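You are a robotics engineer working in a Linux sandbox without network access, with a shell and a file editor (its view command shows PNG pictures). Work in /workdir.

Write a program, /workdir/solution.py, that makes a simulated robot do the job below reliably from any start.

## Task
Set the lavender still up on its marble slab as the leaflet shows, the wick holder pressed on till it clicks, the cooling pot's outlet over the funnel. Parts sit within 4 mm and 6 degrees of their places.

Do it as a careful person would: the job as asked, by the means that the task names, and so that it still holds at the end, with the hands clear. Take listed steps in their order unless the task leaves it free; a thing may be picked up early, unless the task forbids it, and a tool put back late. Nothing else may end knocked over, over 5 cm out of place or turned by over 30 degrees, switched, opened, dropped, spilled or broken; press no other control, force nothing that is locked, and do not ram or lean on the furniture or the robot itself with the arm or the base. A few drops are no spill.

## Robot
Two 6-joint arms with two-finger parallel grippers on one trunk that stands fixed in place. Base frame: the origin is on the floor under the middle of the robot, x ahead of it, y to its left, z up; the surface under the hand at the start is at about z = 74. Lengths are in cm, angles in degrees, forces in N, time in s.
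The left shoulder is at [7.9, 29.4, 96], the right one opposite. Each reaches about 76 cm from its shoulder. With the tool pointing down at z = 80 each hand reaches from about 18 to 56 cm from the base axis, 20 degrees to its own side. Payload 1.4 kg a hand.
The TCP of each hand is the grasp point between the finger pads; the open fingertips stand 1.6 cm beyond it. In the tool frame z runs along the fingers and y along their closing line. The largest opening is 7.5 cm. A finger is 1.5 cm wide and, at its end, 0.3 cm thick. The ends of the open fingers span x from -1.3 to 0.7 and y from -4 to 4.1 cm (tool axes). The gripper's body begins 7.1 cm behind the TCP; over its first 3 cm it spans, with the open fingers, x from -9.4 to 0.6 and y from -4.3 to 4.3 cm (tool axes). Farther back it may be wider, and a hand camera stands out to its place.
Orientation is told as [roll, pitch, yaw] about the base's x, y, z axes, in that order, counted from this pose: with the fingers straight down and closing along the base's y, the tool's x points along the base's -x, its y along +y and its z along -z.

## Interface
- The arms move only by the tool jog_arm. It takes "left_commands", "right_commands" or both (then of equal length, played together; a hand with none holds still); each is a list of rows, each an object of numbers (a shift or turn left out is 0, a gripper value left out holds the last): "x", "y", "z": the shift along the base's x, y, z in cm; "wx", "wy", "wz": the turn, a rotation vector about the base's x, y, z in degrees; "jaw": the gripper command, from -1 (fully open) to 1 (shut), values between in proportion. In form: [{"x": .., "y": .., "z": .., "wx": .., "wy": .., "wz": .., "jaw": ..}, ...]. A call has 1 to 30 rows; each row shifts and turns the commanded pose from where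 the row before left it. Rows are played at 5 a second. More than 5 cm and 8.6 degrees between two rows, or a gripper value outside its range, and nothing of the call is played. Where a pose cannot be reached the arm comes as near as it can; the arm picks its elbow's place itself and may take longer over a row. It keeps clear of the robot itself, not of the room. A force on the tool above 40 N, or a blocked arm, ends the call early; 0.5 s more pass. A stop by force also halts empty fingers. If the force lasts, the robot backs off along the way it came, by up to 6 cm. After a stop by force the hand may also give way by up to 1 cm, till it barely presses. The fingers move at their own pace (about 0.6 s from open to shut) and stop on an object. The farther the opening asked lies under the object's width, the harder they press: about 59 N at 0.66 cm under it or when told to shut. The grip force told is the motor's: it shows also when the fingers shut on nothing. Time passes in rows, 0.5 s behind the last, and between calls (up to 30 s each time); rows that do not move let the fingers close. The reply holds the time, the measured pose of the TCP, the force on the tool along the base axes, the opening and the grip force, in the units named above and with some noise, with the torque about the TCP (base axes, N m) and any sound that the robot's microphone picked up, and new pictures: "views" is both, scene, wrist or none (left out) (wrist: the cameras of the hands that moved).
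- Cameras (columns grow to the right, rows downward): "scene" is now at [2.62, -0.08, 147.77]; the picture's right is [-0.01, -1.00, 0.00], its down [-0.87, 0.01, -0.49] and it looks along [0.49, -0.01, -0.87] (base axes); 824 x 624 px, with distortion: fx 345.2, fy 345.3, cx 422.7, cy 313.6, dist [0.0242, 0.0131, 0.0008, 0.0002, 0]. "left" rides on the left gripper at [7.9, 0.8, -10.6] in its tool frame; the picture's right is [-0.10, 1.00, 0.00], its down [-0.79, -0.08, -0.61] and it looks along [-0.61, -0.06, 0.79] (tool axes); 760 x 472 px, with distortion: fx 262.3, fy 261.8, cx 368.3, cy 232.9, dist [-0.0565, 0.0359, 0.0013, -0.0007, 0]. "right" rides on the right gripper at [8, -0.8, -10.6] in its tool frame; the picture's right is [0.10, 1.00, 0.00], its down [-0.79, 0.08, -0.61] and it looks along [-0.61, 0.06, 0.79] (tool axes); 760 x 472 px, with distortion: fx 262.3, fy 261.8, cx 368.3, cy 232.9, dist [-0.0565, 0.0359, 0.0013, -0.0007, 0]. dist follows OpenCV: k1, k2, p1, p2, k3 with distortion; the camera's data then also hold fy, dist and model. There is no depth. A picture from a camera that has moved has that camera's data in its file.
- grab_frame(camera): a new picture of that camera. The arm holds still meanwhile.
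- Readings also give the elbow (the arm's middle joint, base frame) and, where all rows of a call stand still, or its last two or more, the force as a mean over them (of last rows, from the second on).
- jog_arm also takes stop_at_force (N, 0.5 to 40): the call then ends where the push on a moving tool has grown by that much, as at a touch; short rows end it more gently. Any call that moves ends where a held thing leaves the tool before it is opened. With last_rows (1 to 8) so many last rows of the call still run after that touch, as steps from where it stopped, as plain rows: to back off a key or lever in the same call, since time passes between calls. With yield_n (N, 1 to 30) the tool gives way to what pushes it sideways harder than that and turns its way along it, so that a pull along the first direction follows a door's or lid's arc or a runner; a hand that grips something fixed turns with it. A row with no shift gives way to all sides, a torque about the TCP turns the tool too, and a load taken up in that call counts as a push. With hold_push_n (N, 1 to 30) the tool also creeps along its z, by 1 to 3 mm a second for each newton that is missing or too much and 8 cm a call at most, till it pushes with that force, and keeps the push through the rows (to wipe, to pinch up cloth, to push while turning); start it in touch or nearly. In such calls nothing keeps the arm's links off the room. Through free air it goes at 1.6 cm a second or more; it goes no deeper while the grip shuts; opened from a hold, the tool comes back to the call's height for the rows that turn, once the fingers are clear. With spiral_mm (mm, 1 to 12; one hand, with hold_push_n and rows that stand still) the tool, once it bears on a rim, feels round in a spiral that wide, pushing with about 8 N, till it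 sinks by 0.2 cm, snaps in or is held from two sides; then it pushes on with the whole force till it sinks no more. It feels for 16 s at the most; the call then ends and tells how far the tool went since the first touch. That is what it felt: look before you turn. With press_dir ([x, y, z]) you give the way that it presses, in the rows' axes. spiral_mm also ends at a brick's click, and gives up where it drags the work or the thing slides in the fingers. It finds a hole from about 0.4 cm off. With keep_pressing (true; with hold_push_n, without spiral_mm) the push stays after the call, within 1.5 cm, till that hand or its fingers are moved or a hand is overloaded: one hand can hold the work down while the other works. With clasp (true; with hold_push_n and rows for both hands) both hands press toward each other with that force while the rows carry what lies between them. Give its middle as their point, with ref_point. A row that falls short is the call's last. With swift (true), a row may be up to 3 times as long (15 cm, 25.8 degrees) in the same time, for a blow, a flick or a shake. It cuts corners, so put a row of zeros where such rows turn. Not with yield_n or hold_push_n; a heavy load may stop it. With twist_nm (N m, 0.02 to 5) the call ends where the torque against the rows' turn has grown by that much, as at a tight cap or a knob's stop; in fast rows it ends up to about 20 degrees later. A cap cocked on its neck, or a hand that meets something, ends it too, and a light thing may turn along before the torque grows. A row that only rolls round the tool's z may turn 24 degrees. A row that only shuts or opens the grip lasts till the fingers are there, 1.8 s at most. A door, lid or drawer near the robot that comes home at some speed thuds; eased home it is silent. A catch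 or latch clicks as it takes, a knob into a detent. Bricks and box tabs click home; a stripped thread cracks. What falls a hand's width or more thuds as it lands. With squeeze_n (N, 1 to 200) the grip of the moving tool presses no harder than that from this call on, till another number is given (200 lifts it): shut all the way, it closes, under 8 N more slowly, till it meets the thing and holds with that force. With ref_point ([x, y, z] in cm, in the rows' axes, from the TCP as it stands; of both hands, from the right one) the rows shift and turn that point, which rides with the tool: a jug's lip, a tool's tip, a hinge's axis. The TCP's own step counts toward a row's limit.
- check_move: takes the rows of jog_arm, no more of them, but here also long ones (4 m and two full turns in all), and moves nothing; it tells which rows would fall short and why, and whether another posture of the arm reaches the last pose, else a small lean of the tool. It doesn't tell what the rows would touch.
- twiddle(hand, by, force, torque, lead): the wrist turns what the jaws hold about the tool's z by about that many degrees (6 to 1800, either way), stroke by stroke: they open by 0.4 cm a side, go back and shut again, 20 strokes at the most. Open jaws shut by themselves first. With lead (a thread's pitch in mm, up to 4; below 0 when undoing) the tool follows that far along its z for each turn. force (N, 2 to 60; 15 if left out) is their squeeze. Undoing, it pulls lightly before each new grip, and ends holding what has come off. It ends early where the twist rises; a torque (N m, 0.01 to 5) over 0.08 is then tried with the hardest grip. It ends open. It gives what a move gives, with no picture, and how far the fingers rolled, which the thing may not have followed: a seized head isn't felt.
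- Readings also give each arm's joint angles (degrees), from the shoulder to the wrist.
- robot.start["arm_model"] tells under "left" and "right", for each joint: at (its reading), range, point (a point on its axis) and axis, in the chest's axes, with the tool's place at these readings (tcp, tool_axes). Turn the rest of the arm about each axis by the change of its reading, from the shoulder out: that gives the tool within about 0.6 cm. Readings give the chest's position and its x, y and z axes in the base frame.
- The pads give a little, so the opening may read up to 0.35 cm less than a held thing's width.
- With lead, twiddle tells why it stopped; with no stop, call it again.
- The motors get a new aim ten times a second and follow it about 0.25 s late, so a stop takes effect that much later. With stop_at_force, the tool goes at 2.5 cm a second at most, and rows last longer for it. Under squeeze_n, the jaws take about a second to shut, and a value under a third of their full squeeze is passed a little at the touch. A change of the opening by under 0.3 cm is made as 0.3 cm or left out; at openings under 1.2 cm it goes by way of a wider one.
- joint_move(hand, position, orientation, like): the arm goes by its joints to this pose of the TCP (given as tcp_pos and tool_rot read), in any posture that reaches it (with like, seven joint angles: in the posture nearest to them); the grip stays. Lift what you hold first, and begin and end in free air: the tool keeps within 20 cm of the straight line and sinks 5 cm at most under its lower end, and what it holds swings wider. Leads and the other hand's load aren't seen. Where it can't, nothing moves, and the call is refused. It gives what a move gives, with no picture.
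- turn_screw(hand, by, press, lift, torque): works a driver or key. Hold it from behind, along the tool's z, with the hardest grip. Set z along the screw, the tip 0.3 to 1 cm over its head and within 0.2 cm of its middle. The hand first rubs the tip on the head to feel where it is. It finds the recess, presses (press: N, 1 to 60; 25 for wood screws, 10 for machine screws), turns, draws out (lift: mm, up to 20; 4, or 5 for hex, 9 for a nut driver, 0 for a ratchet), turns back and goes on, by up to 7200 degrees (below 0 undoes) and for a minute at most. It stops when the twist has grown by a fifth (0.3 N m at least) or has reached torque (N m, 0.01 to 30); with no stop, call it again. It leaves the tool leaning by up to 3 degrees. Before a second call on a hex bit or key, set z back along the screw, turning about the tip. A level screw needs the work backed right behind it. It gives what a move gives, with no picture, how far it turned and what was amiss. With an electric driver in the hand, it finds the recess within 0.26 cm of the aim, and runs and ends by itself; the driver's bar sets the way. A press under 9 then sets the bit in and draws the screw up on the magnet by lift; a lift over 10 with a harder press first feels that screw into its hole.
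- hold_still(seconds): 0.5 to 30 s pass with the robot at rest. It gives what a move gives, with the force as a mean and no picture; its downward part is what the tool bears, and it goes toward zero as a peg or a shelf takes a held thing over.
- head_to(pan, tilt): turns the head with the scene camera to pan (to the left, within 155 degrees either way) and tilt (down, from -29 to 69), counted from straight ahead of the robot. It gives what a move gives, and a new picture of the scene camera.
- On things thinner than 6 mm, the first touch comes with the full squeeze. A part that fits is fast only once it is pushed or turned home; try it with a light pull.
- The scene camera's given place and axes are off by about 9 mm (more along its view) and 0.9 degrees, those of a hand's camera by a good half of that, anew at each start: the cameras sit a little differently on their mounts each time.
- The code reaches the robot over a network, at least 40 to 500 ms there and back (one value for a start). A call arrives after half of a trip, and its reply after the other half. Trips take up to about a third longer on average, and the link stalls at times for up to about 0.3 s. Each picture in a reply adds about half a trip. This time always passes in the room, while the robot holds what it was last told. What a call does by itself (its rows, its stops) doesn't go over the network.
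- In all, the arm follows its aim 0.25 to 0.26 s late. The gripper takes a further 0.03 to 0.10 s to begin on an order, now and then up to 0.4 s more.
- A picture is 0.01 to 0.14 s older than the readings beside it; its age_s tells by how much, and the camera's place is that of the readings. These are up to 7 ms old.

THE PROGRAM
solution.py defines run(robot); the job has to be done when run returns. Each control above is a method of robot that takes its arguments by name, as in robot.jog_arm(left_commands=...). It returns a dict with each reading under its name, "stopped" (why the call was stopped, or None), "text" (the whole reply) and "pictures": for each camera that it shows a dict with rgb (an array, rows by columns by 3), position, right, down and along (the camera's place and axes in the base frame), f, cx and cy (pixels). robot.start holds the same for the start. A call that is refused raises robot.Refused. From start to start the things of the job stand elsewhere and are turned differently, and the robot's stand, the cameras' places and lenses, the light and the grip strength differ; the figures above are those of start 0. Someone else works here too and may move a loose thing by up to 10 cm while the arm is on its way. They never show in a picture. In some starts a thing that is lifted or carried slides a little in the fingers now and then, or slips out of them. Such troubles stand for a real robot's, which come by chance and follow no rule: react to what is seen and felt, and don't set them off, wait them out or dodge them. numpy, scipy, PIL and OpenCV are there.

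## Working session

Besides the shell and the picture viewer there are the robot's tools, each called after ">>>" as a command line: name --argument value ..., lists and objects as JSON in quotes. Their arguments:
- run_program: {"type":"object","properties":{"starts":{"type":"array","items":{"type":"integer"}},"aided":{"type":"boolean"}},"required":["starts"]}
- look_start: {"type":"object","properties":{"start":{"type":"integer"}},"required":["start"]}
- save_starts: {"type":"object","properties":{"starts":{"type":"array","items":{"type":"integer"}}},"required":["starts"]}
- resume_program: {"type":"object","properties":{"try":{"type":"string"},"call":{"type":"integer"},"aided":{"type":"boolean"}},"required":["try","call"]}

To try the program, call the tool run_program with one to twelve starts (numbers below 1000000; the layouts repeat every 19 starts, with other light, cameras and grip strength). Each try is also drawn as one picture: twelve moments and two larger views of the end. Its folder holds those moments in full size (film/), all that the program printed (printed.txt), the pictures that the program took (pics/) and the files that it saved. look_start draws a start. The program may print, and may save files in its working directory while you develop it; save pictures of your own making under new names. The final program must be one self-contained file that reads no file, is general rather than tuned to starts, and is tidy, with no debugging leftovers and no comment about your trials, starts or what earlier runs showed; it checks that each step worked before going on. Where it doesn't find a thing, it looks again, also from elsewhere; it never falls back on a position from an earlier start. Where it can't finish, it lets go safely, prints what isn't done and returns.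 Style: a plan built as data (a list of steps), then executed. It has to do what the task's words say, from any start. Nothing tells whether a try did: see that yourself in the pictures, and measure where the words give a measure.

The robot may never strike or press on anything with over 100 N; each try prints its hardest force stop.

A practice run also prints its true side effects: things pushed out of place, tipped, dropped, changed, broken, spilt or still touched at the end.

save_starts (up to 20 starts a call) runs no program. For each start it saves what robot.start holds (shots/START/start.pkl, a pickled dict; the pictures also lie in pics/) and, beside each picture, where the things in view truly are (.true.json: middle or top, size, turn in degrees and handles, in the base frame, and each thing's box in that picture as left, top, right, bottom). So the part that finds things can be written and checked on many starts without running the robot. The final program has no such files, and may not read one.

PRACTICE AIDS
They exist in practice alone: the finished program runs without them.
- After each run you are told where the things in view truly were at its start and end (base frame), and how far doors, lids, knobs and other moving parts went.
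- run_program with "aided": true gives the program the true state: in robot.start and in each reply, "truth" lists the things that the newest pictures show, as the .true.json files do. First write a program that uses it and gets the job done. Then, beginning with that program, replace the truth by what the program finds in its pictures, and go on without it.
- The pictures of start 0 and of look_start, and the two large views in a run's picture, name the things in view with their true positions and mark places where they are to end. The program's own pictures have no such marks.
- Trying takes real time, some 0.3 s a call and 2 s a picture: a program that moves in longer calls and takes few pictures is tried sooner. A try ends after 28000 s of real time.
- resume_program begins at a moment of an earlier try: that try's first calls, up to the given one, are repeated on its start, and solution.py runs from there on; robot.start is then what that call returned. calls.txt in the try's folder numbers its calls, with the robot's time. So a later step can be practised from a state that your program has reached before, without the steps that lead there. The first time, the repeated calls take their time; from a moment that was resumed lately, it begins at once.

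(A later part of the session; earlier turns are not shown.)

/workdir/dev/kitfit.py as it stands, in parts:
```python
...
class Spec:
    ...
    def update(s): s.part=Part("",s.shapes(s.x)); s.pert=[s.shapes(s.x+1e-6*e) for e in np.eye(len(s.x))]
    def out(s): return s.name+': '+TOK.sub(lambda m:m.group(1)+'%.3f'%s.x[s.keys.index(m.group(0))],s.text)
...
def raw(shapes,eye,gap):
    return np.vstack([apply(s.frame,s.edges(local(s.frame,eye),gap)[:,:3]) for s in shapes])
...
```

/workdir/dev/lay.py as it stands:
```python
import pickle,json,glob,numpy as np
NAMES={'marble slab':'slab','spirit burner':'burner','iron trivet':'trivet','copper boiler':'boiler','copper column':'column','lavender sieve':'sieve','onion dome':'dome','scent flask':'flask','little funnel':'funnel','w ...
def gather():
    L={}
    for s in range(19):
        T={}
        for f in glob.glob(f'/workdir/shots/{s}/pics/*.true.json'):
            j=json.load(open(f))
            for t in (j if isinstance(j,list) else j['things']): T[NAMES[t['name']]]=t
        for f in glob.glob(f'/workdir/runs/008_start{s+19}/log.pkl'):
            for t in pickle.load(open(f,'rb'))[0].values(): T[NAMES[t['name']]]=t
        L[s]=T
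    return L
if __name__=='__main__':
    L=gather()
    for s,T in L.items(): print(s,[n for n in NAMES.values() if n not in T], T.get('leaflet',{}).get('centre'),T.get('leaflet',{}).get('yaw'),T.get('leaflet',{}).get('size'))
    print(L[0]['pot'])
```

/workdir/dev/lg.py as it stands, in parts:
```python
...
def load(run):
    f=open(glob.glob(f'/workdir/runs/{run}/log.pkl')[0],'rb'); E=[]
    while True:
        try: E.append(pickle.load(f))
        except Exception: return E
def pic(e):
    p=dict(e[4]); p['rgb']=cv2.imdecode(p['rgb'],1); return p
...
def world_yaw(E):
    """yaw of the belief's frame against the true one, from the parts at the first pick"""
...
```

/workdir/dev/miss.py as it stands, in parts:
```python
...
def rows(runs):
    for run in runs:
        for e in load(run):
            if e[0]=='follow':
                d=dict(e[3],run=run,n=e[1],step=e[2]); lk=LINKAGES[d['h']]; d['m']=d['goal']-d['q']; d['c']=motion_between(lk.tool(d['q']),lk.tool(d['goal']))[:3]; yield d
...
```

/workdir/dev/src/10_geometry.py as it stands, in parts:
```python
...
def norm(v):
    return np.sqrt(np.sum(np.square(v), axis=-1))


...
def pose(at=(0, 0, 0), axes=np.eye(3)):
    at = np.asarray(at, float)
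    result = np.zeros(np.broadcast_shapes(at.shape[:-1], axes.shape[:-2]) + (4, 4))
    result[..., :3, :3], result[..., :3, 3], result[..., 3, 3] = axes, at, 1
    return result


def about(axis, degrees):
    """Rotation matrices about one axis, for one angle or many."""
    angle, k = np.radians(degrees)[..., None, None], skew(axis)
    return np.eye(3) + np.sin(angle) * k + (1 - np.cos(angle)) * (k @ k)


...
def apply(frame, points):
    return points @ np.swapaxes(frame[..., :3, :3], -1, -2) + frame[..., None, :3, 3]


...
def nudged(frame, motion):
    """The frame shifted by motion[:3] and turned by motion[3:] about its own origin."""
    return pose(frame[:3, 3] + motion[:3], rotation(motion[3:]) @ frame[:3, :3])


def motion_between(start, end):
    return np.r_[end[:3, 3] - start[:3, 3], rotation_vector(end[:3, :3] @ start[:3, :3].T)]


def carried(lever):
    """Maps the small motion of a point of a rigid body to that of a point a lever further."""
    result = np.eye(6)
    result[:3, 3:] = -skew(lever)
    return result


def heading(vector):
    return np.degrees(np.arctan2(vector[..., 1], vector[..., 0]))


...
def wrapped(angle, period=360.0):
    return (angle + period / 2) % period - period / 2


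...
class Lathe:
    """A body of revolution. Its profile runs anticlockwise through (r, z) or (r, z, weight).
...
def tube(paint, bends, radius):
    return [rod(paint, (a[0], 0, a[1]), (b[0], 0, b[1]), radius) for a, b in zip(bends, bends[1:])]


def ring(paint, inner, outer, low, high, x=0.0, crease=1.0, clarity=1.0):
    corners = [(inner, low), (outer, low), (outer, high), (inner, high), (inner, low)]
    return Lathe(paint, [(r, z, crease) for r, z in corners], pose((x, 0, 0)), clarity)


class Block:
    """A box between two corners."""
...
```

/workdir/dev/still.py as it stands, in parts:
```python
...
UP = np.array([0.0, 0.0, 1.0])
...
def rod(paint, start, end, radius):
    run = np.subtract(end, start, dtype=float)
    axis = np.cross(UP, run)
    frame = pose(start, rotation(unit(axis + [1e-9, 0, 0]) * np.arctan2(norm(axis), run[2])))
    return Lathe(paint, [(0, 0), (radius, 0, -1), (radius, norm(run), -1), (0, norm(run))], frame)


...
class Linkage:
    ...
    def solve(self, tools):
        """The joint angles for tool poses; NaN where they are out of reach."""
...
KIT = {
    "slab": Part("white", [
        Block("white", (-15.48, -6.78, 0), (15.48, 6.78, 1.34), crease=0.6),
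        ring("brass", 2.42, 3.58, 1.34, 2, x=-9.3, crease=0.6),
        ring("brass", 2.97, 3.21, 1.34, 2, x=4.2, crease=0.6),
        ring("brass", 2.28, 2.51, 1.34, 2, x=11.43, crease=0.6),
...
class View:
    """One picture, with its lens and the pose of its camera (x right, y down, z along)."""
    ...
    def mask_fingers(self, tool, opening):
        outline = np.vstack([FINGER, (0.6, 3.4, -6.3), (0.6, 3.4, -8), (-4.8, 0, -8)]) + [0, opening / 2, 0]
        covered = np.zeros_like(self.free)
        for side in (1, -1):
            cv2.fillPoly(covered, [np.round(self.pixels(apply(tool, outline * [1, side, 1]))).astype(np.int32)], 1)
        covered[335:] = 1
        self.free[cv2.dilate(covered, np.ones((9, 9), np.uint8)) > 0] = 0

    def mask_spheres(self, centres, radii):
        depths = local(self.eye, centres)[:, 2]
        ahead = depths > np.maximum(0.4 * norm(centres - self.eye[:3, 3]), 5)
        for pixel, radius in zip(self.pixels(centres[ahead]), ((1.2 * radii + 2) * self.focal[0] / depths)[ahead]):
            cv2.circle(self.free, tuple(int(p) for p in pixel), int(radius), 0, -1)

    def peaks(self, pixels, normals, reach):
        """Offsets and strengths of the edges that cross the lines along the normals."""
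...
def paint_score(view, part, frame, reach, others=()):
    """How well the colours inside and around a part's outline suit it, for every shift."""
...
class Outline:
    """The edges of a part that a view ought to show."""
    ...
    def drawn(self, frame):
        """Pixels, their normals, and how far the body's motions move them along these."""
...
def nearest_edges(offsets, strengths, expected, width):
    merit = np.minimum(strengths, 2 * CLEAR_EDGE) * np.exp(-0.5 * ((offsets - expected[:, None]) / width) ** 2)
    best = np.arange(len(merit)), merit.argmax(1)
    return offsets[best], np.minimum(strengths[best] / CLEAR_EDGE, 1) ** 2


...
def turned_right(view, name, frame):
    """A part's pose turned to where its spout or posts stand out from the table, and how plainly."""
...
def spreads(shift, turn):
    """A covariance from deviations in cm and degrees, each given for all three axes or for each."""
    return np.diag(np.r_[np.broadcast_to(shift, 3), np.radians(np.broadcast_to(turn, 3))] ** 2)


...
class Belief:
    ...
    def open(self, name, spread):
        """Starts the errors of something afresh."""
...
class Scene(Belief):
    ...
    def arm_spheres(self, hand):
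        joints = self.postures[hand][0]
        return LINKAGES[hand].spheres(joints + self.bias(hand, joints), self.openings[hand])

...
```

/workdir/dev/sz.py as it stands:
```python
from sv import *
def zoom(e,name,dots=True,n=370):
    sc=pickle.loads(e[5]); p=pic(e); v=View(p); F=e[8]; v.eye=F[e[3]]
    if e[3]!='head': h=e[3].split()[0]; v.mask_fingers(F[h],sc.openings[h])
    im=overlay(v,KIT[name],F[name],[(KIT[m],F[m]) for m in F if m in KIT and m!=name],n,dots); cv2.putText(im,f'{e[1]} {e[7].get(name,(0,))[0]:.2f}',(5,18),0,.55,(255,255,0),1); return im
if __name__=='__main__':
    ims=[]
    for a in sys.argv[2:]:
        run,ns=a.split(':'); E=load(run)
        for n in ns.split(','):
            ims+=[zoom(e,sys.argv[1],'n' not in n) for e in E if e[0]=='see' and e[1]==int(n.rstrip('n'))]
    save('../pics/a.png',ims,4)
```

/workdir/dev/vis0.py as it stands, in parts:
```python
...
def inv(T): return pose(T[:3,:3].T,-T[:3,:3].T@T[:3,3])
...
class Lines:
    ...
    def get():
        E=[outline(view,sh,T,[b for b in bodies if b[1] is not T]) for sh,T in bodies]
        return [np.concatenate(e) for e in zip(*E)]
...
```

```bash
cd /workdir/dev && export OMP_NUM_THREADS=1 OPENBLAS_NUM_THREADS=1; cat > kb2.py <<'EOF'
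"""shape bundle adjustment on aided logs: kb2.py in.txt out.txt widths runs..."""
from lg import *
import kitfit
from multiprocessing import Pool
from scipy.spatial import cKDTree
K=kitfit.load(sys.argv[1]); names=list(K); off=dict(zip(names,np.cumsum([0]+[len(K[n].x) for n in names]))); NK=sum(len(K[n].x) for n in names)
CEN={'pot':(1.93,0,3.75),'pipe':(6.75,0,4.75),'pipe rest':(6.75,-2.5,3.24),'slab':(0,0,1)}
def cen(n): return np.array(CEN.get(n,(0,0,round(KIT[n].height,1)/2)),float)
V=[]
for run in sys.argv[4:]:
    E=load(run); W=world_yaw(E)
    for e in E:
        if e[0]!='see' or e[3]=='head': continue
        F,T=e[8],e[9]; sc=pickle.loads(e[5]); N=[n for n in F if n in T and n in KIT and n!='leaflet' and e[7].get(n,(0,))[0]>.1]
        if not any(n in K and norm(apply(F[n],KIT[n].middle)[0]-F[e[3]][:3,3])<30 for n in N): continue
        d=np.array([T[n]['centre']-W@apply(F[n],cen(n))[0] for n in N]); w=np.array([1/norm(F[n][:3,3]-F[e[3]][:3,3])**3 for n in N]); ok=norm(d-np.median(d,0))<1
        if not ok.any(): continue
        G=pose(np.average(d[ok],0,w[ok]),W); P={}
        for n,o in zip(N,ok):
            t=T[n]
            if not o: continue
            R=(G@F[n])[:3,:3]; free=t['tilt']>1 or bool(sc.carriers[n])
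            if not free: R=about(UP,heading(R[:,0]))
            P[n]=(pose(t['centre']-R@cen(n),R),max(t['tilt'],1.) if free else .3)
        h=e[3].split()[0]; V.append(dict(tag=(run,e[1]),pic=e[4],eye=G@F[e[3]],tool=np.linalg.inv(F[e[3]])@F[h],w=sc.openings[h],P=P,now={n:p[0] for n,p in P.items()},occ={n:G@F[n] for n in F if n in KIT and n not in P}))
    del E
print(len(V),'views')
def part(n): return K[n].part if n in K else KIT[n]
def one(a):
    i,widths=a; e=V[i]; p=dict(e['pic']); p['rgb']=cv2.imdecode(p['rgb'],1); v=View(p); v.eye=e['eye']; v.mask_fingers(v.eye@e['tool'],e['w']); now=dict(e['now']); O={}
    for n,F in now.items():
        if norm(apply(F,part(n).middle)[0]-v.eye[:3,3])>(40 if n=='slab' else 32): continue
        o=Outline(v,part(n),F,[(part(m),b) for m,b in {**now,**e['occ']}.items() if m!=n])
        if len(o.rows)>10: O[n]=o
    if not O: return None
    M=6+6*len(O)
    for w in widths:
        D={n:o.drawn(now[n]) for n,o in O.items()}; P=np.vstack([d[0] for d in D.values()]); Nn=np.vstack([d[1] for d in D.values()]); W=np.concatenate([o.weights for o in O.values()])
        J=np.zeros((len(P),M)); pr=np.zeros((M,M)); pr[:6,:6]=np.linalg.inv(spreads(.5,2)); st_=np.zeros(M); k=0
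        for j,(n,o) in enumerate(O.items()):
            m=len(o.rows); s=slice(6+6*j,12+6*j); J[k:k+m,:6]=-D[n][2]@carried(now[n][:3,3]-v.eye[:3,3]); J[k:k+m,s]=D[n][2]; k+=m
            F0,t=e['P'][n]; C=carried(-F0[:3,:3]@cen(n)); pr[s,s]=np.linalg.inv(C@spreads(.035,(t,t,1))@C.T)*8; st_[s]=motion_between(F0,now[n])
        of,st=v.peaks(P,Nn,int(2*w+2)); d=np.zeros(M)
        for _ in range(4):
            r,c=nearest_edges(of,st,J@d,w); tr=W*c/(1+((r-J@d)/(.6*w))**2)**2; d=np.linalg.solve((J.T*tr)@J/w**2+pr,(J.T*tr)@r/w**2-pr@st_)
        v.eye=nudged(v.eye,d[:6])
        for j,n in enumerate(O): now[n]=nudged(now[n],d[6+6*j:12+6*j])
    A=np.zeros((len(P),NK)); k=0; res=r-J@d; stat={}
    for n,o in O.items():
        m=len(o.rows)
        if n in K:
            pull=D[n][2][:,:3]@now[n][:3,:3]; X=raw(K[n].part.shapes,o.eye,o.gap); idx=cKDTree(X).query(o.rows[:,:3])[1]
            for j,sh in enumerate(K[n].pert):
                Y=raw(sh,o.eye,o.gap)
                if Y.shape==X.shape: A[k:k+m,off[n]+j]=np.clip((((Y-X)[idx]/1e-6)*pull).sum(1),-60,60)
        stat[n]=np.array([tr[k:k+m].sum(),W[k:k+m].sum()]); k+=m
    Hc=np.linalg.inv((J.T*tr)@J+pr*w**2); C=(A.T*tr)@J
    return i,v.eye,now,(A.T*tr)@A-C@Hc@C.T,(A.T*tr)@res,stat
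for w in eval(sys.argv[3]):
    with Pool(2) as p: R=[r for r in p.map(one,[(i,(2*w,w*1.4,w,w)) for i in range(len(V))]) if r]
    H=sum(r[3] for r in R); g=sum(r[4] for r in R); stat={n:sum(r[5].get(n,0) for r in R) for n in KIT}
    for r in R: V[r[0]]['eye'],V[r[0]]['now']=r[1],r[2]
    x=np.concatenate([K[n].x-K[n].x0 for n in names]); pr=np.full(NK,300.); d=np.linalg.solve(H+np.diag(pr),g-pr*x)
    for n in names: K[n].x+=1.3*d[off[n]:off[n]+len(K[n].x)]; K[n].update()
    print(w,{n[:4]:round(float(s[0]/s[1]),2) for n,s in stat.items() if np.ndim(s)},flush=True)
sd=np.sqrt(np.diag(np.linalg.inv(H+np.diag(pr))))*3
for n in names: print(n,' '.join(f'{k}>{x:.2f}'+('?' if s>.04 else '') for k,x,s in zip(K[n].keys,K[n].x,sd[off[n]:])))
open(sys.argv[2],'w').write('\n'.join(K[n].out() for n in names))
pickle.dump([(e['tag'],e['eye'],e['now']) for e in V],open('kb2.pkl','wb'))
EOF
cat > kit8.txt <<'EOF'
burner: [Lathe("brass", [(0, 0), (r2.05, 0), (r2.2, z0.15), (r2.2, z2.07, 1), (r1.78, z2.4), (r0.6, z2.4, 0.5), (r0.6, z3.08), (r0.48, z3.2, 0.4), (0, z3.2)])]
wick holder: [Lathe("steel", [(0, 0), (r1.051, 0), (r1.05, z1.3), (0, z1.3)]), Lathe("white", [(0, z1.3), (r0.34, z1.3, 0.3), (r0.34, z1.9), (0, z1.9)])]
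boiler: [Lathe("copper", [(0, 0), (r3.65, 0), (r3.65, z0.72, 0), (r4.45, z0.72, 0), (r4.98, z2.1), (r4.98, z3.1), (r4.19, z4.63), (r2.93, z5.58, 1), (r2.93, z7.4), (r2.67, z7.4, 1), (2.56, 7.1), (2.56, 0.7, 0), (0, 0.7)])]
column: [Lathe("copper", [(1.87, 0, 0), (r2.38, 0), (r2.38, z1.16, 0), (r2.9, z1.16), (r2.9, z5.7), (r2.65, z5.7, 1), (2.56, 5.4), (2.56, 1.4, 0), (1.87, 1.4, 0), (1.87, 0, 0)])]
dome: [Lathe("copper", [(0, 0), (r2.39, 0), (r2.39, z0.92, 0), (r2.87, z0.92, 0), (r3.44, z1.9), (r3.44, z2.76), (r2.54, z3.93), (r1.16, z4.99, 1), (r1.16, z6.6), (r0.89, z6.6, 0.3), (r0.71, z6.4, 1), (r0.71, 5, 0), (0, 5)])]
flask: [Lathe("blue", [(0, 0), (r1.85, 0), (r2.06, z0.2), (r2.1, z2.39, 0.7), (r0.92, z3.52, 0.3), (r0.94, z5.0), (r0.72, z5.0, 0.5), (r0.6, z4.85), (r0.6, 3, 0), (0, 3)])]
funnel: [Lathe("white", [(0, 0), (r0.42, 0), (r0.55, z0.22), (r0.55, z0.92), (r1.8, z2.1, 1), (r1.8, z2.9), (r1.47, z2.9), (r1.47, z2.11, 0.5), (0.15, 1.1), (0, 1.1)])]
pedestal: [Lathe("walnut", [(0, 0), (r2.65, 0), (r2.8, z0.15), (r2.8, z0.92, 0.7), (r1.59, z2.16, 0.3), (r1.59, z4.4), (r2.8, z5.6, 1), (r2.8, z7.0), (r2.24, z7.0, 0.3), (r2.08, z6.8, 0.7), (r2.08, z6.41, 0.5), (0, z6.41)])]
pot: [Lathe("copper", [(0, 0), (r1.9, 0), (r1.9, z0.58, 0), (r3.41, z0.58), (r3.41, z7.2), (r3.52, z7.5), (r3.2, z7.5, 1), (3.13, 7.2), (3.13, 1, 0), (0, 1)]), *tube("brass", [(3.3, z1.92), (a6.9, z1.72), (a7.2, z1.45), (a7.21, z1.0)], r0.3)]
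coil: [Lathe("brass", [(0, 0), (r3.0, 0), (r3.0, z0.31, 0.5), (0, z0.31)]), ring("copper", 1.6, 2.45, 0.31, 6.2, clarity=0), rod("brass", (0, 0, 6.2), (0, 0, z8.42), r0.48), Lathe("brass", [(0, z8.42), (r1.14, z8.42), (r1.14, z10.5), (r0.88, z10.5, 0.3), (r0.71, z10.29, 1), (r0.71, 9, 0), (0, 9)])]
pipe: [Lathe("brass", [(0, z4.7), (r0.45, z4.7), (r0.57, z4.9), (r0.57, z5.88, 0), (r1.05, z5.88, 0.3), (r1.05, z6.26), (r0.78, z6.26, 0), (r0.78, z9.5), (r0.48, z9.5, 0.5), (r0.48, 8.2, 0), (0, 8.2)]), Lathe("brass", [(0, z0.001), (r0.45, z0.001), (r0.57, z0.2), (r0.57, z1.18, 0), (r1.05, z1.18, 0.3), (r1.05, z1.7), (0, z1.7)], pose((a13.5, 0, 0))), *tube("copper", [(0.3, z7.16), (a4.52, z7.9), (a10.36, z6.19), (a13.11, z4.69), (a13.56, z3.78), (a13.5, z1.7)], r0.53)]
thermometer: [Lathe("steel", [(0, 0), (r0.2, 0), (r0.3, z0.2), (r0.3, z1.2, 0), (r1.501, z1.2), (r1.5, z2.3), (0, z2.3)]), Lathe("white", [(0, 2.29), (r1.35, 2.29, -1), (r1.35, 2.31), (0, 2.31)], clarity=0.5)]
sieve: [Lathe("steel", [(0, 0), (r2.4, 0), (r2.4, z2.8), (r0.3, z2.8, 0), (r0.3, z4.6, 0), (r0.65, z4.6), (r0.65, z6.0), (0, z6.0)])]
slab: [Block("white", (-a15.48, -a6.78, 0), (a15.48, a6.78, z1.34), crease=0.6), ring("brass", r2.42, r3.58, z1.34, z2.0, x=-a9.3, crease=0.6), ring("brass", r2.97, r3.21, z1.34, z2.0, x=a4.2, crease=0.6), ring("brass", r2.28, r2.51, z1.34, z2.0, x=a11.43, crease=0.6)]
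EOF
time python kb2.py kit8.txt kit9.txt "[1.5,1.2,1,1]" 012_start0 012_start1 012_start3 012_start4 010_start0 010_start1 010_start3 010_start4
```

```text
396 views
1.5 {'slab': 0.6, 'burn': 0.61, 'wick': 0.58, 'triv': 0.59, 'boil': 0.55, 'colu': 0.6, 'siev': 0.58, 'dome': 0.57, 'flas': 0.51, 'funn': 0.67, 'pede': 0.63, 'pot': 0.64, 'coil': 0.56, 'pipe': 0.71, 'ther': 0.49}
1.2 {'slab': 0.56, 'burn': 0.57, 'wick': 0.54, 'triv': 0.53, 'boil': 0.52, 'colu': 0.56, 'siev': 0.55, 'dome': 0.56, 'flas': 0.51, 'funn': 0.64, 'pede': 0.63, 'pot': 0.62, 'coil': 0.53, 'pipe': 0.67, 'ther': 0.53}
1 {'slab': 0.52, 'burn': 0.53, 'wick': 0.5, 'triv': 0.48, 'boil': 0.49, 'colu': 0.52, 'siev': 0.52, 'dome': 0.53, 'flas': 0.47, 'funn': 0.6, 'pede': 0.59, 'pot': 0.59, 'coil': 0.5, 'pipe': 0.63, 'ther': 0.51}
1 {'slab': 0.52, 'burn': 0.54, 'wick': 0.5, 'triv': 0.48, 'boil': 0.49, 'colu': 0.52, 'siev': 0.52, 'dome': 0.53, 'flas': 0.48, 'funn': 0.61, 'pede': 0.59, 'pot': 0.59, 'coil': 0.5, 'pipe': 0.64, 'ther': 0.52}
burner r2.05>2.03? r2.2>2.20 z0.15>0.18 z2.07>2.07 r1.78>1.75? z2.4>2.39 r0.6>0.60 z3.08>3.08 r0.48>0.48 z3.2>3.18
wick holder r1.051>1.06 r1.05>1.05 z1.3>1.30 r0.34>0.33 z1.9>1.89
boiler r3.65>3.59? z0.72>0.71 r4.45>4.45 r4.98>4.93 z2.1>1.97 z3.1>3.13 r4.19>4.21 z4.63>4.58? r2.93>2.90 z5.58>5.58 z7.4>7.40 r2.67>2.65
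column r2.38>2.30 z1.16>1.21 r2.9>2.88 z5.7>5.73 r2.65>2.64
dome r2.39>2.29 z0.92>1.00 r2.87>2.88 r3.44>3.38 z1.9>1.84 z2.76>2.79 r2.54>2.53? z3.93>3.91? r1.16>1.14 z4.99>4.98 z6.6>6.59 r0.89>0.83 r0.71>0.69 z6.4>6.40
flask r1.85>1.94? r2.06>2.12 z0.2>0.24 r2.1>2.09 z2.39>2.37 r0.92>0.91 z3.52>3.46 r0.94>0.93 z5.0>4.98 r0.72>0.70 r0.6>0.59 z4.85>4.83?
funnel r0.42>0.39? r0.55>0.54? z0.22>0.23? z0.92>0.88? r1.8>1.81 z2.1>2.11 z2.9>2.93 r1.47>1.48 z2.11>2.14
pedestal r2.65>2.67 r2.8>2.78 z0.15>0.18 z0.92>0.93 r1.59>1.57 z2.16>2.15 z4.4>4.37 z5.6>5.57 z7.0>6.97 r2.24>2.23 r2.08>2.07 z6.8>6.77 z6.41>6.39
pot r1.9>1.90? z0.58>0.63 r3.41>3.42 z7.2>7.23? r3.52>3.53 z7.5>7.56 r3.2>3.20 z1.92>1.98? a6.9>6.91? z1.72>1.75? a7.2>7.19? z1.45>1.46? a7.21>7.19? z1.0>1.00? r0.3>0.27
coil r3.0>3.01 z0.31>0.26? z8.42>8.42? r0.48>0.48 r1.14>1.14 z10.5>10.51 r0.88>0.82 r0.71>0.69 z10.29>10.32?
pipe z4.7>4.67? r0.45>0.45? r0.57>0.57? z4.9>4.92? z5.88>5.84 r1.05>1.02 z6.26>6.22 r0.78>0.77 z9.5>9.44 r0.48>0.48 z0.001>0.00? z0.2>0.20? z1.18>1.15? z1.7>1.67? a13.5>13.55? z7.16>7.12 a4.52>4.54? z7.9>7.83 a10.36>10.32? z6.19>6.15? a13.11>13.08? z4.69>4.64? a13.56>13.54? z3.78>3.78? r0.53>0.55
thermometer r0.2>0.18? r0.3>0.30? z0.2>0.20? z1.2>1.19? r1.501>1.49? r1.5>1.46 z2.3>2.30 r1.35>1.44
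sieve r2.4>2.41 z2.8>2.79 r0.3>0.30 z4.6>4.61 r0.65>0.65 z6.0>6.01
slab a15.48>15.49 a6.78>6.77 z1.34>1.28 r2.42>2.42 r3.58>3.58 z2.0>1.96 a9.3>9.30 r2.97>3.00 r3.21>3.21 a4.2>4.22 r2.28>2.33 r2.51>2.49 a11.43>11.44
real	1m45.102s
user	3m7.194s
sys	0m2.252s
```

```bash
cd /workdir/dev && export OMP_NUM_THREADS=1 OPENBLAS_NUM_THREADS=1; python sz.py thermometer 012_start4:216n,217n,217,222n,224n,225n,230n,233n
```

```text
(no output)
```

View /workdir/pics/a.png

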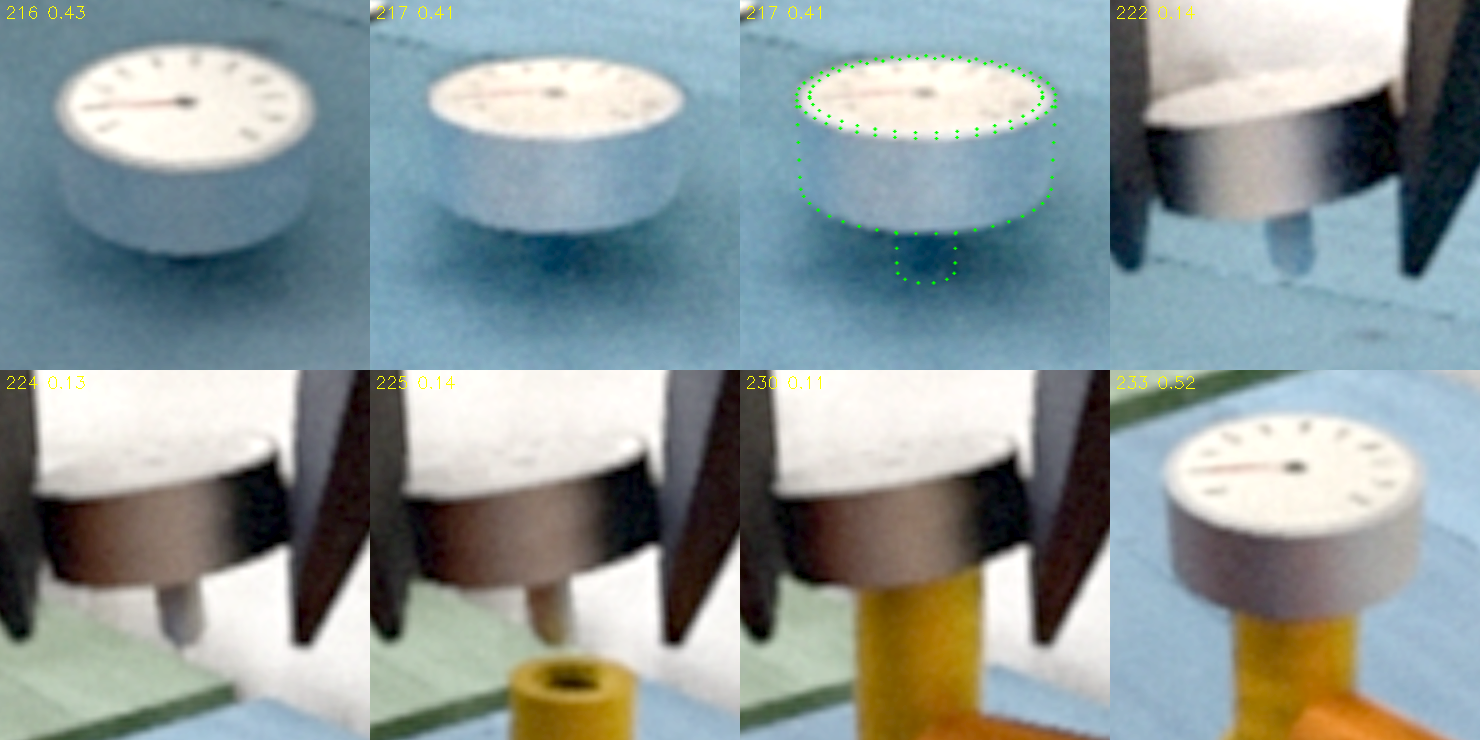

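```bash
cd /workdir/dev && export OMP_NUM_THREADS=1 OPENBLAS_NUM_THREADS=1; cat > t9.py <<'EOF'
from lg import *
from multiprocessing import Pool
for run,n in(('012_start1','boiler'),('012_start4','sieve')):
    E=load(run); last=None
    print(run,[(e[1],e[2][:4],e[9][n]['centre'][:2]) for e in E if e[0]=='see' and n in e[9]][6:26])
def job(run):
    E=load(run); out=[]; order=[s.part for s in PLAN]
    for e in E:
        if e[0]=='see' and e[2] and e[3]!='head':
            p=pic(e); v=View(p); F=e[8]; v.eye=F[e[3]]; sc=pickle.loads(e[5]); h=e[3].split()[0]; v.mask_fingers(F[h],sc.openings[h])
            for n,(q,su,sh) in e[7].items():
                if n in order and order.index(n)>=order.index(e[2]) and sh>.5 and not sc.carriers[n] and ('pick' in e[10] or n!=e[2]):
                    o=[(KIT[m],F[m]) for m in F if m in KIT and m!=n]; out.append((run,e[1],n,q,sh,float(paint_score(v,KIT[n],F[n],2,o).max()),norm(F[n][:3,3]-v.eye[:3,3])))
    return out
with Pool(2) as p: R=sum(p.map(job,['012_start0','012_start1','012_start3','012_start4']),[])
for s in PLAN:
    A=np.array([r[3:] for r in R if r[2]==s.part]); print(s.part,len(A),'q',np.percentile(A[:,0],[0,5,50]),'paint',np.percentile(A[:,2],[0,5,50]))
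for r in R:
    if r[3]+.6*r[5]<.45: print(r[0][-1],r[1],r[2],np.array(r[3:]))
EOF
python t9.py
```

```text
012_start1 [(12, '', [47.2, 22.1]), (13, '', [47.2, 22.1]), (14, '', [47.2, 22.1]), (16, 'burn', [47.2, 22.1]), (17, 'burn', [47.2, 22.1]), (21, 'burn', [47.2, 22.1]), (22, 'burn', [47.2, 22.1]), (23, 'burn', [47.2, 22.1]), (28, 'burn', [47.2, 22.1]), (32, 'burn', [47.2, 22.1]), (33, 'wick', [47.2, 22.1]), (34, 'wick', [47.2, 22.1]), (39, 'wick', [47.2, 22.1]), (40, 'wick', [47.2, 22.1]), (41, 'wick', [47.2, 22.1]), (46, 'wick', [47.2, 22.1]), (54, 'wick', [47.2, 22.1]), (56, 'triv', [47.2, 22.1]), (57, 'triv', [47.2, 22.1]), (61, 'triv', [47.2, 22.1])]
012_start4 [(12, '', [40.1, 34.9]), (13, '', [40.1, 34.9]), (14, '', [40.1, 34.9]), (16, 'burn', [40.1, 34.9]), (17, 'burn', [40.1, 34.9]), (21, 'burn', [40.1, 34.9]), (22, 'burn', [40.1, 34.9]), (23, 'burn', [40.1, 34.9]), (26, 'burn', [40.1, 34.9]), (29, 'burn', [40.1, 34.9]), (30, 'wick', [40.1, 34.9]), (31, 'wick', [40.1, 34.9]), (34, 'wick', [40.1, 34.9]), (35, 'wick', [40.1, 34.9]), (36, 'wick', [40.1, 34.9]), (40, 'wick', [40.1, 34.9]), (46, 'wick', [40.1, 34.9]), (47, 'triv', [40.1, 34.9]), (48, 'triv', [40.1, 34.9]), (51, 'triv', [40.1, 34.9])]
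burner 8 q [0.52 0.52 0.54] paint [0.88 0.88 0.91]
wick holder 8 q [0.56 0.57 0.63] paint [0.5  0.6  0.88]
trivet 18 q [0.45 0.47 0.59] paint [0.7  0.75 0.85]
boiler 20 q [0.05 0.3  0.43] paint [0.11 0.68 0.91]
column 18 q [0.48 0.52 0.57] paint [0.83 0.84 0.93]
sieve 51 q [0.   0.4  0.49] paint [0.   0.84 0.99]
dome 75 q [0.12 0.31 0.45] paint [0.77 0.82 0.92]
flask 105 q [0.16 0.23 0.34] paint [0.6  0.61 0.78]
funnel 97 q [0.24 0.3  0.51] paint [0.25 0.44 0.62]
pedestal 92 q [0.26 0.36 0.5 ] paint [0.56 0.61 0.84]
pot 60 q [0.26 0.34 0.48] paint [0.53 0.62 0.83]
coil 55 q [0.24 0.26 0.44] paint [0.49 0.6  0.81]
pipe 67 q [0.27 0.3  0.39] paint [-0.11  0.58  0.65]
thermometer 102 q [0.05 0.23 0.51] paint [0.4  0.94 0.99]
0 216 pipe [ 0.5   0.5  -0.11 21.86]
1 72 boiler [ 0.05  0.95  0.11 20.76]
3 116 funnel [ 0.26  1.    0.27 75.06]
4 89 sieve [ 0.    1.    0.   16.71]
```

```bash
cd /workdir/dev && export OMP_NUM_THREADS=1 OPENBLAS_NUM_THREADS=1; python - <<'EOF'
from lg import *
for run,n,lo,hi in(('012_start1','boiler',60,82),('012_start4','sieve',78,98)):
    E=load(run); print(run,[(e[1],e[2][:4],e[9][n]['centre'][:2],e[9][n]['yaw']) for e in E if e[0]=='see' and n in e[9] and lo<e[1]<hi])
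EOF
python lg.py 012_start0 157 170 | cut -c1-250;  python lg.py 012_start0 200 222 | cut -c1-200
```

```text
012_start1 [(61, 'triv', [47.2, 22.1], -84.0), (62, 'triv', [47.2, 22.1], -84.0), (63, 'triv', [47.2, 22.1], -84.0), (68, 'triv', [47.2, 22.1], -84.0), (71, 'triv', [47.2, 22.1], -84.0), (72, 'boil', [47.2, 29.4], -85.0), (76, 'boil', [47.2, 29.4], -85.0), (77, 'boil', [47.2, 29.4], -85.0), (78, 'boil', [47.2, 29.4], -85.0), (81, 'boil', [47.3, 29.4], -85.0)]
012_start4 [(80, 'colu', [40.1, 34.9], 68.0), (81, 'colu', [40.1, 34.9], 68.0), (82, 'colu', [40.1, 34.9], 68.0), (84, 'colu', [40.1, 34.9], 68.0), (87, 'colu', [40.1, 34.9], 68.0), (88, 'siev', [40.1, 34.9], 68.0), (89, 'siev', [47.3, 29.6], 67.0), (93, 'siev', [47.3, 29.6], 67.0), (94, 'siev', [47.3, 29.6], 67.0), (95, 'siev', [47.3, 29.6], 67.0)]
157 t402 r1414 pick/glide 4r  [53.42 -2.84 81.72] F [-6. -3.  1.] w 7.5 
158 t404 r1417 pick/trim 3r  [53.44 -2.81 81.72] F [-4. -2.  1.] w 7.5 
159 t405 r1419 pick/trim 3r  [53.38 -2.81 81.62] F [-5. -3.  1.] w 7.5 
160 t406 r1424 pick/set_opening 1r {'squeeze_n': 60.0} [53.4  -2.81 81.61] F [-6. -4.  0.] w 5.51 
161 t410 r1435 pick/glide 8r  [53.79 -2.77 86.4 ] F [1. 0. 1.] w 0.0 stopped in row 8 (right hand): the held thing left the tool; the commanded pose is now the measured one
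PRINT Trying again: the right arm was stopped: stopped in row 8 (right hand): the held thing left the tool; the commanded pose is now the measured one.
162 t411 r1438 recover/set_opening 1r  [53.78 -2.76 86.39] F [-1. -0. -0.] w 1.5 
163 t413 r1443 recover/glide 6r  [53.68 -2.82 90.82] F [-2. -3. -2.] w 1.5 
164 t414 r1446 find_missing/search_from_head/park/go/catch_up 0r  [53.72 -2.86 90.92] F [ 1. -0.  0.] w 1.5 
165 t418 r1458 find_missing/search_from_head/park/go/travel 17r  [ 24.78 -47.98 100.01] F [ 3. -2.  2.] w 1.5 
166 t419 r1462 find_missing/search_from_head 0r  [ 24.78 -47.96 100.01] F [ 3. -2.  2.] w 1.5 
   see166 sla59 pip72 pip55 pot53 boi56 coi64 tri48 dom44 col27 ped62 fla62 fun60 the52 | true-sla [12.1 -1.9  2.5] err [ 0.06 -0.02  0.01] tilt 0/0.0
PLAN pedestal onto slab right cost 1.1 pitch 25 turn 100.0
167 t426 r1481 pick/go/travel 18r  [53.8  -2.56 86.9 ] F [-7. -5. -1.] w 7.47 
   see167 ped64 | true-sla [12.1 -1.9  2.5] err [ 0.04 -0.08  0.  ] tilt 0/0.0
168 t429 r1492 pick/glide 8r  [54.03 -2.48 82.48] F [1. 0. 2.] w 7.47 
   see168 ped64/7 | true-sla [12.1 -1.9  2.5] err [ 0.05 -0.06 -0.01] tilt 0/0.0
169 t431 r1499 pick/glide 5r  [53.9  -2.66 81.63] F [-2. -0.  1.] w 7.47 
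170 t433 r1504 pick/set_opening 1r {'squeeze_n': 60.0} [53.94 -2.68 81.63] F [3. 1. 6.] w 5.51 
200 t508 r1824 pick/set_opening 1r {'squeeze_n': 60.0} [ 33.26 -43.05  84.21] F [-1. -1.  2.] w 2.21 
201 t510 r1834 pick/glide 7r  [ 33.3  -43.08  88.68] F [ 1. -1. -4.] w 2.21 
   load 1.19
   see201 sla18 pip66 pip41 tri33 fla16 fun15 coi52 | true-sla [ -8.8 -40.7   8.6] err [0.07 0.01 0.02] tilt 1/0.7
202 t516 r1863 place/go/travel 19r  [ 41.71  -4.97 101.82] F [-5. -4. -4.] w 2.21 
   load 0.92
   see202 pot55 boi46 dom43 col30 tri36 the51 coi48 | true-pot [-0.4  2.2 10.9] err [ 0.08 -0.08  0.  ] tilt 0/0.3
203 t519 r1875 place/glide 5r  [ 42.03  -5.13 100.2 ] F [5. 4. 0.] w 2.21 
   load 0.90
   see203 pot60 boi41 dom38 col29 tri37 the50 coi45 | true-pot [-0.2  2.3  9.2] err [ 0.05 -0.16 -0.04] tilt 0/0.6
204 t521 r1884 place/trim/trim 3r  [ 42.06  -5.23 100.22] F [ 2.  2. -1.] w 2.21 
205 t522 r1889 place/trim/trim 3r  [ 42.08  -5.26 100.23] F [ 3.  2. -1.] w 2.21 
206 t523 r1894 place/trim/trim 3r  [ 42.09  -5.27 100.25] F [ 3.  4. -0.] w 2.21 
207 t524 r1899 place/trim/trim 3r  [ 42.09  -5.28 100.27] F [ 4.  3. -1.] w 2.21 
208 t526 r1908 place/glide 5r  [42.2  -5.33 99.04] F [4. 4. 2.] w 2.21 
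209 t528 r1921 place/glide 6r  [42.12 -5.27 96.82] F [5. 4. 1.] w 2.21 
210 t530 r1932 place/trim/trim 3r  [42.09 -5.23 96.87] F [4. 3. 1.] w 2.21 
211 t531 r1945 place/glide 6r  [41.96 -5.08 95.08] F [0. 0. 1.] w 2.21 
212 t534 r1961 place/glide 7r  [41.84 -5.04 93.34] F [-0. -1.  3.] w 2.21 
   see212 sla38 pot49 boi39 col16 tri38 fun53 the39 coi44 | true-pot [-0.2  1.9  2.3] err [ 0.1  -0.03  0.1 ] tilt 0/0.4
213 t536 r1988 place/release/push 4r  [41.81 -5.01 93.32] F [-0. -1.  4.] w 2.21 
214 t537 r1996 place/release/set_opening 1r  [41.81 -5.01 93.31] F [-0. -1.  1.] w 4.32 
215 t539 r2004 place/release/glide 7r  [41.81 -5.16 97.61] F [ 0.  0. -3.] w 4.32 
   see215 pot51 boi36 dom38 col23 tri35 the46 coi59 | true-pot [-0.2  1.9  2.4] err [ 0.13 -0.04  0.01] tilt 0/0.5
PLAN pipe onto dome right cost 1.5 pitch 42 turn 0.0
216 t544 r2022 pick/go/travel 15r  [ 59.   -31.52  90.17] F [-5.  2.  0.] w 3.61 
   see216 sla34 pot31 coi4 fla43 dom30 fun27 the41 pip50 | true-sla [ 16.5 -35.6   4.4] err [-0.02 -0.16 -0.06] tilt 0/0.0
217 t547 r2033 pick/glide 8r  [ 58.71 -31.09  85.75] F [ 1. -2.  1.] w 3.61 
   see217 pip59 sla41 pot22 boi22 tri35 fla47 the40 fun32 pip50 | true-sla [ 16.5 -35.6   4.4] err [-0.01 -0.15 -0.06] tilt 0/0.0
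218 t550 r2041 pick/glide 5r  [ 58.54 -30.82  84.68] F [-0. -1.  2.] w 3.61 
219 t551 r2044 pick/trim 3r  [ 58.43 -30.76  84.39] F [-3. -1.  1.] w 3.61 
220 t552 r2049 pick/set_opening 1r {'squeeze_n': 60.0} [ 58.43 -30.76  84.38] F [-3.  1.  2.] w 1.53 
221 t554 r2063 pick/glide 8r  [ 58.53 -30.77  88.42] F [-1.  0. -5.] w 1.53 
   load 1.67
   see221 pip57 sla40 pot30 coi35 fla41 fun37 the46 pip44 | true-sla [ 16.4 -35.6   8.1] err [-0.03 -0.1  -0.05] tilt 1/0.7
222 t560 r2096 place/go/travel 18r  [ 41.9    8.36 106.3 ] F [-1. -2.  1.] w 1.53 
   load 1.30
   see222 dom58 pip37 | true-dom [ 0.1 -6.1  5.8] err [-0.14 -0.34  0.23] tilt 1/1.2
```

```bash
cd /workdir/dev && export OMP_NUM_THREADS=1 OPENBLAS_NUM_THREADS=1; sed -i '/^# split/,$d' t8.py; python t8.py | sed 's/np.float64//g; s/np.int64//g'; cat > t9.py <<'EOF'
from lg import *
from multiprocessing import Pool
def job(run):
    E=load(run); out=f'{run}'; order=[s.part for s in PLAN]; W=world_yaw(E)
    for n in ('trivet','pot'):
      out+='\n  '+n
      for e in E:
        if e[0]=='see' and n in e[9] and n in e[8] and e[7].get(n,(0,0,0))[2]>.4 and (not e[2] or order.index(e[2])<=order.index(n)):
            sc=pickle.loads(e[5]); F=e[8]
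            if sc.carriers[n] or F[n][2,3]>74.5: continue
            p=pic(e); v=View(p); v.eye=F[e[3]]
            for h in SIDES:
                if e[3]==h+' camera': v.mask_fingers(F[h],sc.openings[h])
                else: v.mask_spheres(*sc.arm_spheres(h))
            G,s=turned_right(v,n,F[n]); out+=f" {e[1]}{e[3][0]}:{s*100:.0f}/{wrapped(heading(G[:3,0])-e[9][n]['yaw'],KIT[n].period):.0f}"
    return out
with Pool(2) as p: print('\n'.join(p.map(job,['012_start0','012_start1','012_start3','012_start4'])))
EOF
python t9.py; python lg.py 012_start4 35 46 | cut -c1-220;  python lg.py 012_start1 40 55 | cut -c1-220
```

```text
0 133 still: mean -0.002 sd 0.038 max 0.12  used 6 [(0.25, (0.36), (0.24), (0.1), (4))]
1 72 still: mean -0.012 sd 0.052 max 0.15  used 67 [(0, (0.23), (0.09), (0.09), (6)), (0.25, (0.37), (0.16), (0.16), (38)), (0.5, (0.62), (0.4), (0.28), (21))]
2 128 still: mean 0.041 sd 0.124 max 0.76  used 11 [(0.25, (0.41), (0.15), (0.27), (5)), (0.5, (0.64), (0.14), (0.17), (4))]
3 108 still: mean 0.042 sd 0.136 max 0.75  used 31 [(0.25, (0.41), (0.3), (0.18), (8)), (0.5, (0.66), (0.54), (0.37), (23))]
4 87 still: mean -0.022 sd 0.058 max 0.12  used 52 [(0.25, (0.38), (0.24), (0.17), (15)), (0.5, (0.77), (0.61), (0.12), (13)), (1, (1.68), (1.55), (0.19), (24))]
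5 29 still: mean -0.006 sd 0.032 max 0.05  used 110 [(0, (0.19), (0.1), (0.08), (11)), (0.25, (0.36), (0.27), (0.16), (24)), (0.5, (0.73), (0.59), (0.16), (29)), (1, (2.67), (2.52), (0.18), (46))]
012_start0
  trivet 5h:30/-0 6l:26/4 9l:30/4 11r:37/-2 13r:40/-3 16l:35/-2 17l:22/-2 20l:34/-2 47l:30/2 48l:35/2
  pot 5h:22/-1 6l:1/-3 8l:13/-1 11r:35/1 65l:7/-1 66l:11/-1 69l:15/-1 72l:4/-1 74l:6/-1 78l:11/-1 84l:18/-1 85l:7/-1 89l:17/-1 92l:4/-1 100l:19/-1 101l:8/-1 107l:12/-1 111l:17/-1 112l:0/179 113l:0/81 118l:0/179 119l:1/-1 120l:0/-119 125l:2/-1 129l:6/-1 131r:18/1 132r:28/1 135r:17/1 166h:16/-1 179r:0/143 180r:0/139
012_start1
  trivet 5h:40/2 6l:32/-0 9l:48/-7 11r:58/-1 13r:48/-1 33l:25/-5 56l:57/1 57l:53/1
  pot 5h:56/-2 8l:55/-6 14r:40/-2 72l:51/-6 76h:57/-2 77l:40/-8 78l:40/-8 81l:48/-6 104l:2/-8 105l:0/-140 108l:0/-140
012_start3
  trivet 5h:42/-3 6l:38/4 9l:38/-4 11r:49/2 13r:47/-2 23l:39/0 24l:27/-2 27l:19/-2 30l:45/0 48l:36/-2 49l:29/-4
  pot 5h:29/1 6l:0/1 8l:1/161 11r:63/1 14r:26/1 16l:3/91 23l:3/-171 24l:6/-169 30l:16/-3 77l:0/1 88l:0/1 94l:0/7 95l:0/7 104l:0/7 107l:0/7 115l:0/5 116l:0/9 118l:0/5 121l:0/9 123r:7/165 124r:13/175 129r:4/165
012_start4
  trivet 5h:31/-0 6l:15/-22 9l:8/-2 11r:40/3 13r:40/5 16l:19/-1 21l:16/5 22l:11/25 23l:10/27 29l:7/5 47l:33/-2 48l:33/0
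  pot 5h:30/-0 8l:0/164 14r:0/-2 52l:2/-18 53l:0/176 60l:3/-16 73l:0/54 81l:0/174 82l:0/174 84l:0/174 87l:0/174 93h:26/-0 99l:0/62 100l:0/52 107l:0/46 113l:0/64 114l:0/54 118l:0/56 122l:0/70 164r:3/-2 165r:8/-2
35 t123 r354 place/go/travel 17r  [38.53  9.07 82.73] F [-4.  3.  0.] w 1.98 
   load 0.17
   see35 sla57 ped60 bur59 wic74 | true-bur [ 0.3 -0.3  4.9] err [-0.02  0.06 -0.05] tilt 0/1.5
36 t125 r367 place/glide 5r  [38.54  9.23 81.24] F [0. 0. 2.] w 1.98 
   load 0.12
   see36 sla57 ped49 bur71 wic71 | true-bur [ 0.3 -0.1  3.5] err [ 0.04 -0.02 -0.09] tilt 1/0.9
37 t128 r376 place/trim/trim 3r  [38.04  9.34 80.57] F [-2.  1.  1.] w 1.98 
38 t130 r381 place/trim/trim 3r  [38.18  9.37 80.64] F [ 3. -1. -2.] w 1.98 
39 t131 r389 place/trim/trim 3r  [38.19  9.37 80.67] F [ 2. -1. -1.] w 1.98 
40 t133 r397 place/glide 5r  [38.25  9.31 80.17] F [1. 2. 4.] w 1.98 
   see40 sla60 ped48 bur70 wic70 | true-bur [ 0.  -0.1  2.4] err [ 0.03  0.09 -0.05] tilt 1/0.2
41 t136 r407 place/glide 4r  [38.28  9.34 80.12] F [-0.  2.  6.] w 1.98 
42 t138 r413 place/press/push 4r  [38.29  9.53 79.88] F [ 0.  0. 11.] w 1.98 
43 t139 r419 place/press/push 4r  [38.24  9.57 79.33] F [ 1.  0. 16.] w 1.98 heard: snap
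44 t141 r425 place/press 4r  [38.25  9.32 79.77] F [-0.  0. -4.] w 1.98 
45 t142 r429 place/release/set_opening 1r  [38.4   9.25 79.93] F [-1.  1. -3.] w 4.08 
46 t145 r435 place/release/glide 7r  [38.53  9.21 84.23] F [ 1. -0. -2.] w 4.08 
   see46 sla63 ped66 bur66 wic64 | true-bur [0.  0.  1.8] err [ 0.04 -0.02  0.  ] tilt 0/0.4
PLAN trivet onto slab left cost 0.9 pitch 15 turn 90.0
40 t119 r356 place/go/travel 18r  [52.37  2.18 83.22] F [-6.  4.  0.] w 1.98 
   load -0.17
   see40 sla53 pip69 pip40 bur58 ped36 fla30 fun38 the57 wic50 | true-bur [ 0.1 -0.1  5.3] err [ 0.07 -0.    0.03] tilt 2/0.8
41 t122 r368 place/glide 6r  [52.16  2.39 81.11] F [-0. -0.  2.] w 1.98 
   load -0.17
   see41 sla49 pip68 bur61 pip47 fla31 ped38 fun39 the57 wic53 | true-bur [-0.2  0.   3.2] err [ 0.07 -0.02  0.04] tilt 1/0.2
42 t124 r376 place/trim/trim 3r  [52.24  2.59 80.93] F [-1.  1.  2.] w 1.98 
43 t126 r380 place/trim/trim 3r  [52.22  2.47 80.95] F [-1. -1.  1.] w 1.98 
44 t127 r386 place/trim/trim 3r  [52.27  2.56 80.96] F [-0. -0.  0.] w 1.98 
45 t128 r392 place/trim/trim 3r  [52.27  2.55 80.95] F [ 0. -0.  1.] w 1.98 
46 t130 r401 place/glide 6r  [52.35  2.43 80.34] F [-1. -1.  5.] w 1.98 
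   see46 sla49 pip65 bur64 pip41 fla31 ped37 fun44 the58 wic57 | true-bur [0.  0.  2.5] err [ 0.02  0.   -0.03] tilt 1/0.2
47 t133 r409 place/glide 4r  [52.36  2.43 80.3 ] F [-0.  0.  6.] w 1.98 
48 t134 r415 place/press/push 4r  [52.27  2.5  80.03] F [ 2. -1. 11.] w 1.98 
49 t136 r421 place/press/push 4r  [52.12  2.56 79.77] F [-1.  1. 15.] w 1.98 
50 t137 r427 place/press/push 4r  [51.94  2.66 79.48] F [-2. -0. 21.] w 1.98 
51 t139 r433 place/press/push 4r  [52.31  2.41 79.61] F [-0.  1.  4.] w 1.98 heard: snap stopped in row 4 (left hand): the force on the tool passed its limit at 40 N (the readings are from after the stop); the commanded 
52 t140 r438 place/press 3r  [52.36  2.46 79.61] F [-7.  4.  2.] w 1.98 
53 t142 r444 place/release/set_opening 1r  [52.41  2.44 79.49] F [-5.  2. -0.] w 4.08 
54 t144 r451 place/release/glide 7r  [51.92  2.76 82.96] F [ 0.  0. -3.] w 4.08 
   see54 sla54 pip67 pip44 bur65 ped38 fla30 fun42 the58 wic52 | true-bur [0.  0.  1.8] err [ 0.06 -0.02 -0.06] tilt 0/0.3
PLAN trivet onto slab left cost 1.1 pitch 25 turn 270.0
55 t146 r456 pick/go/catch_up 0r  [51.9   2.69 82.91] F [-0. -1.  0.] w 4.08 
```

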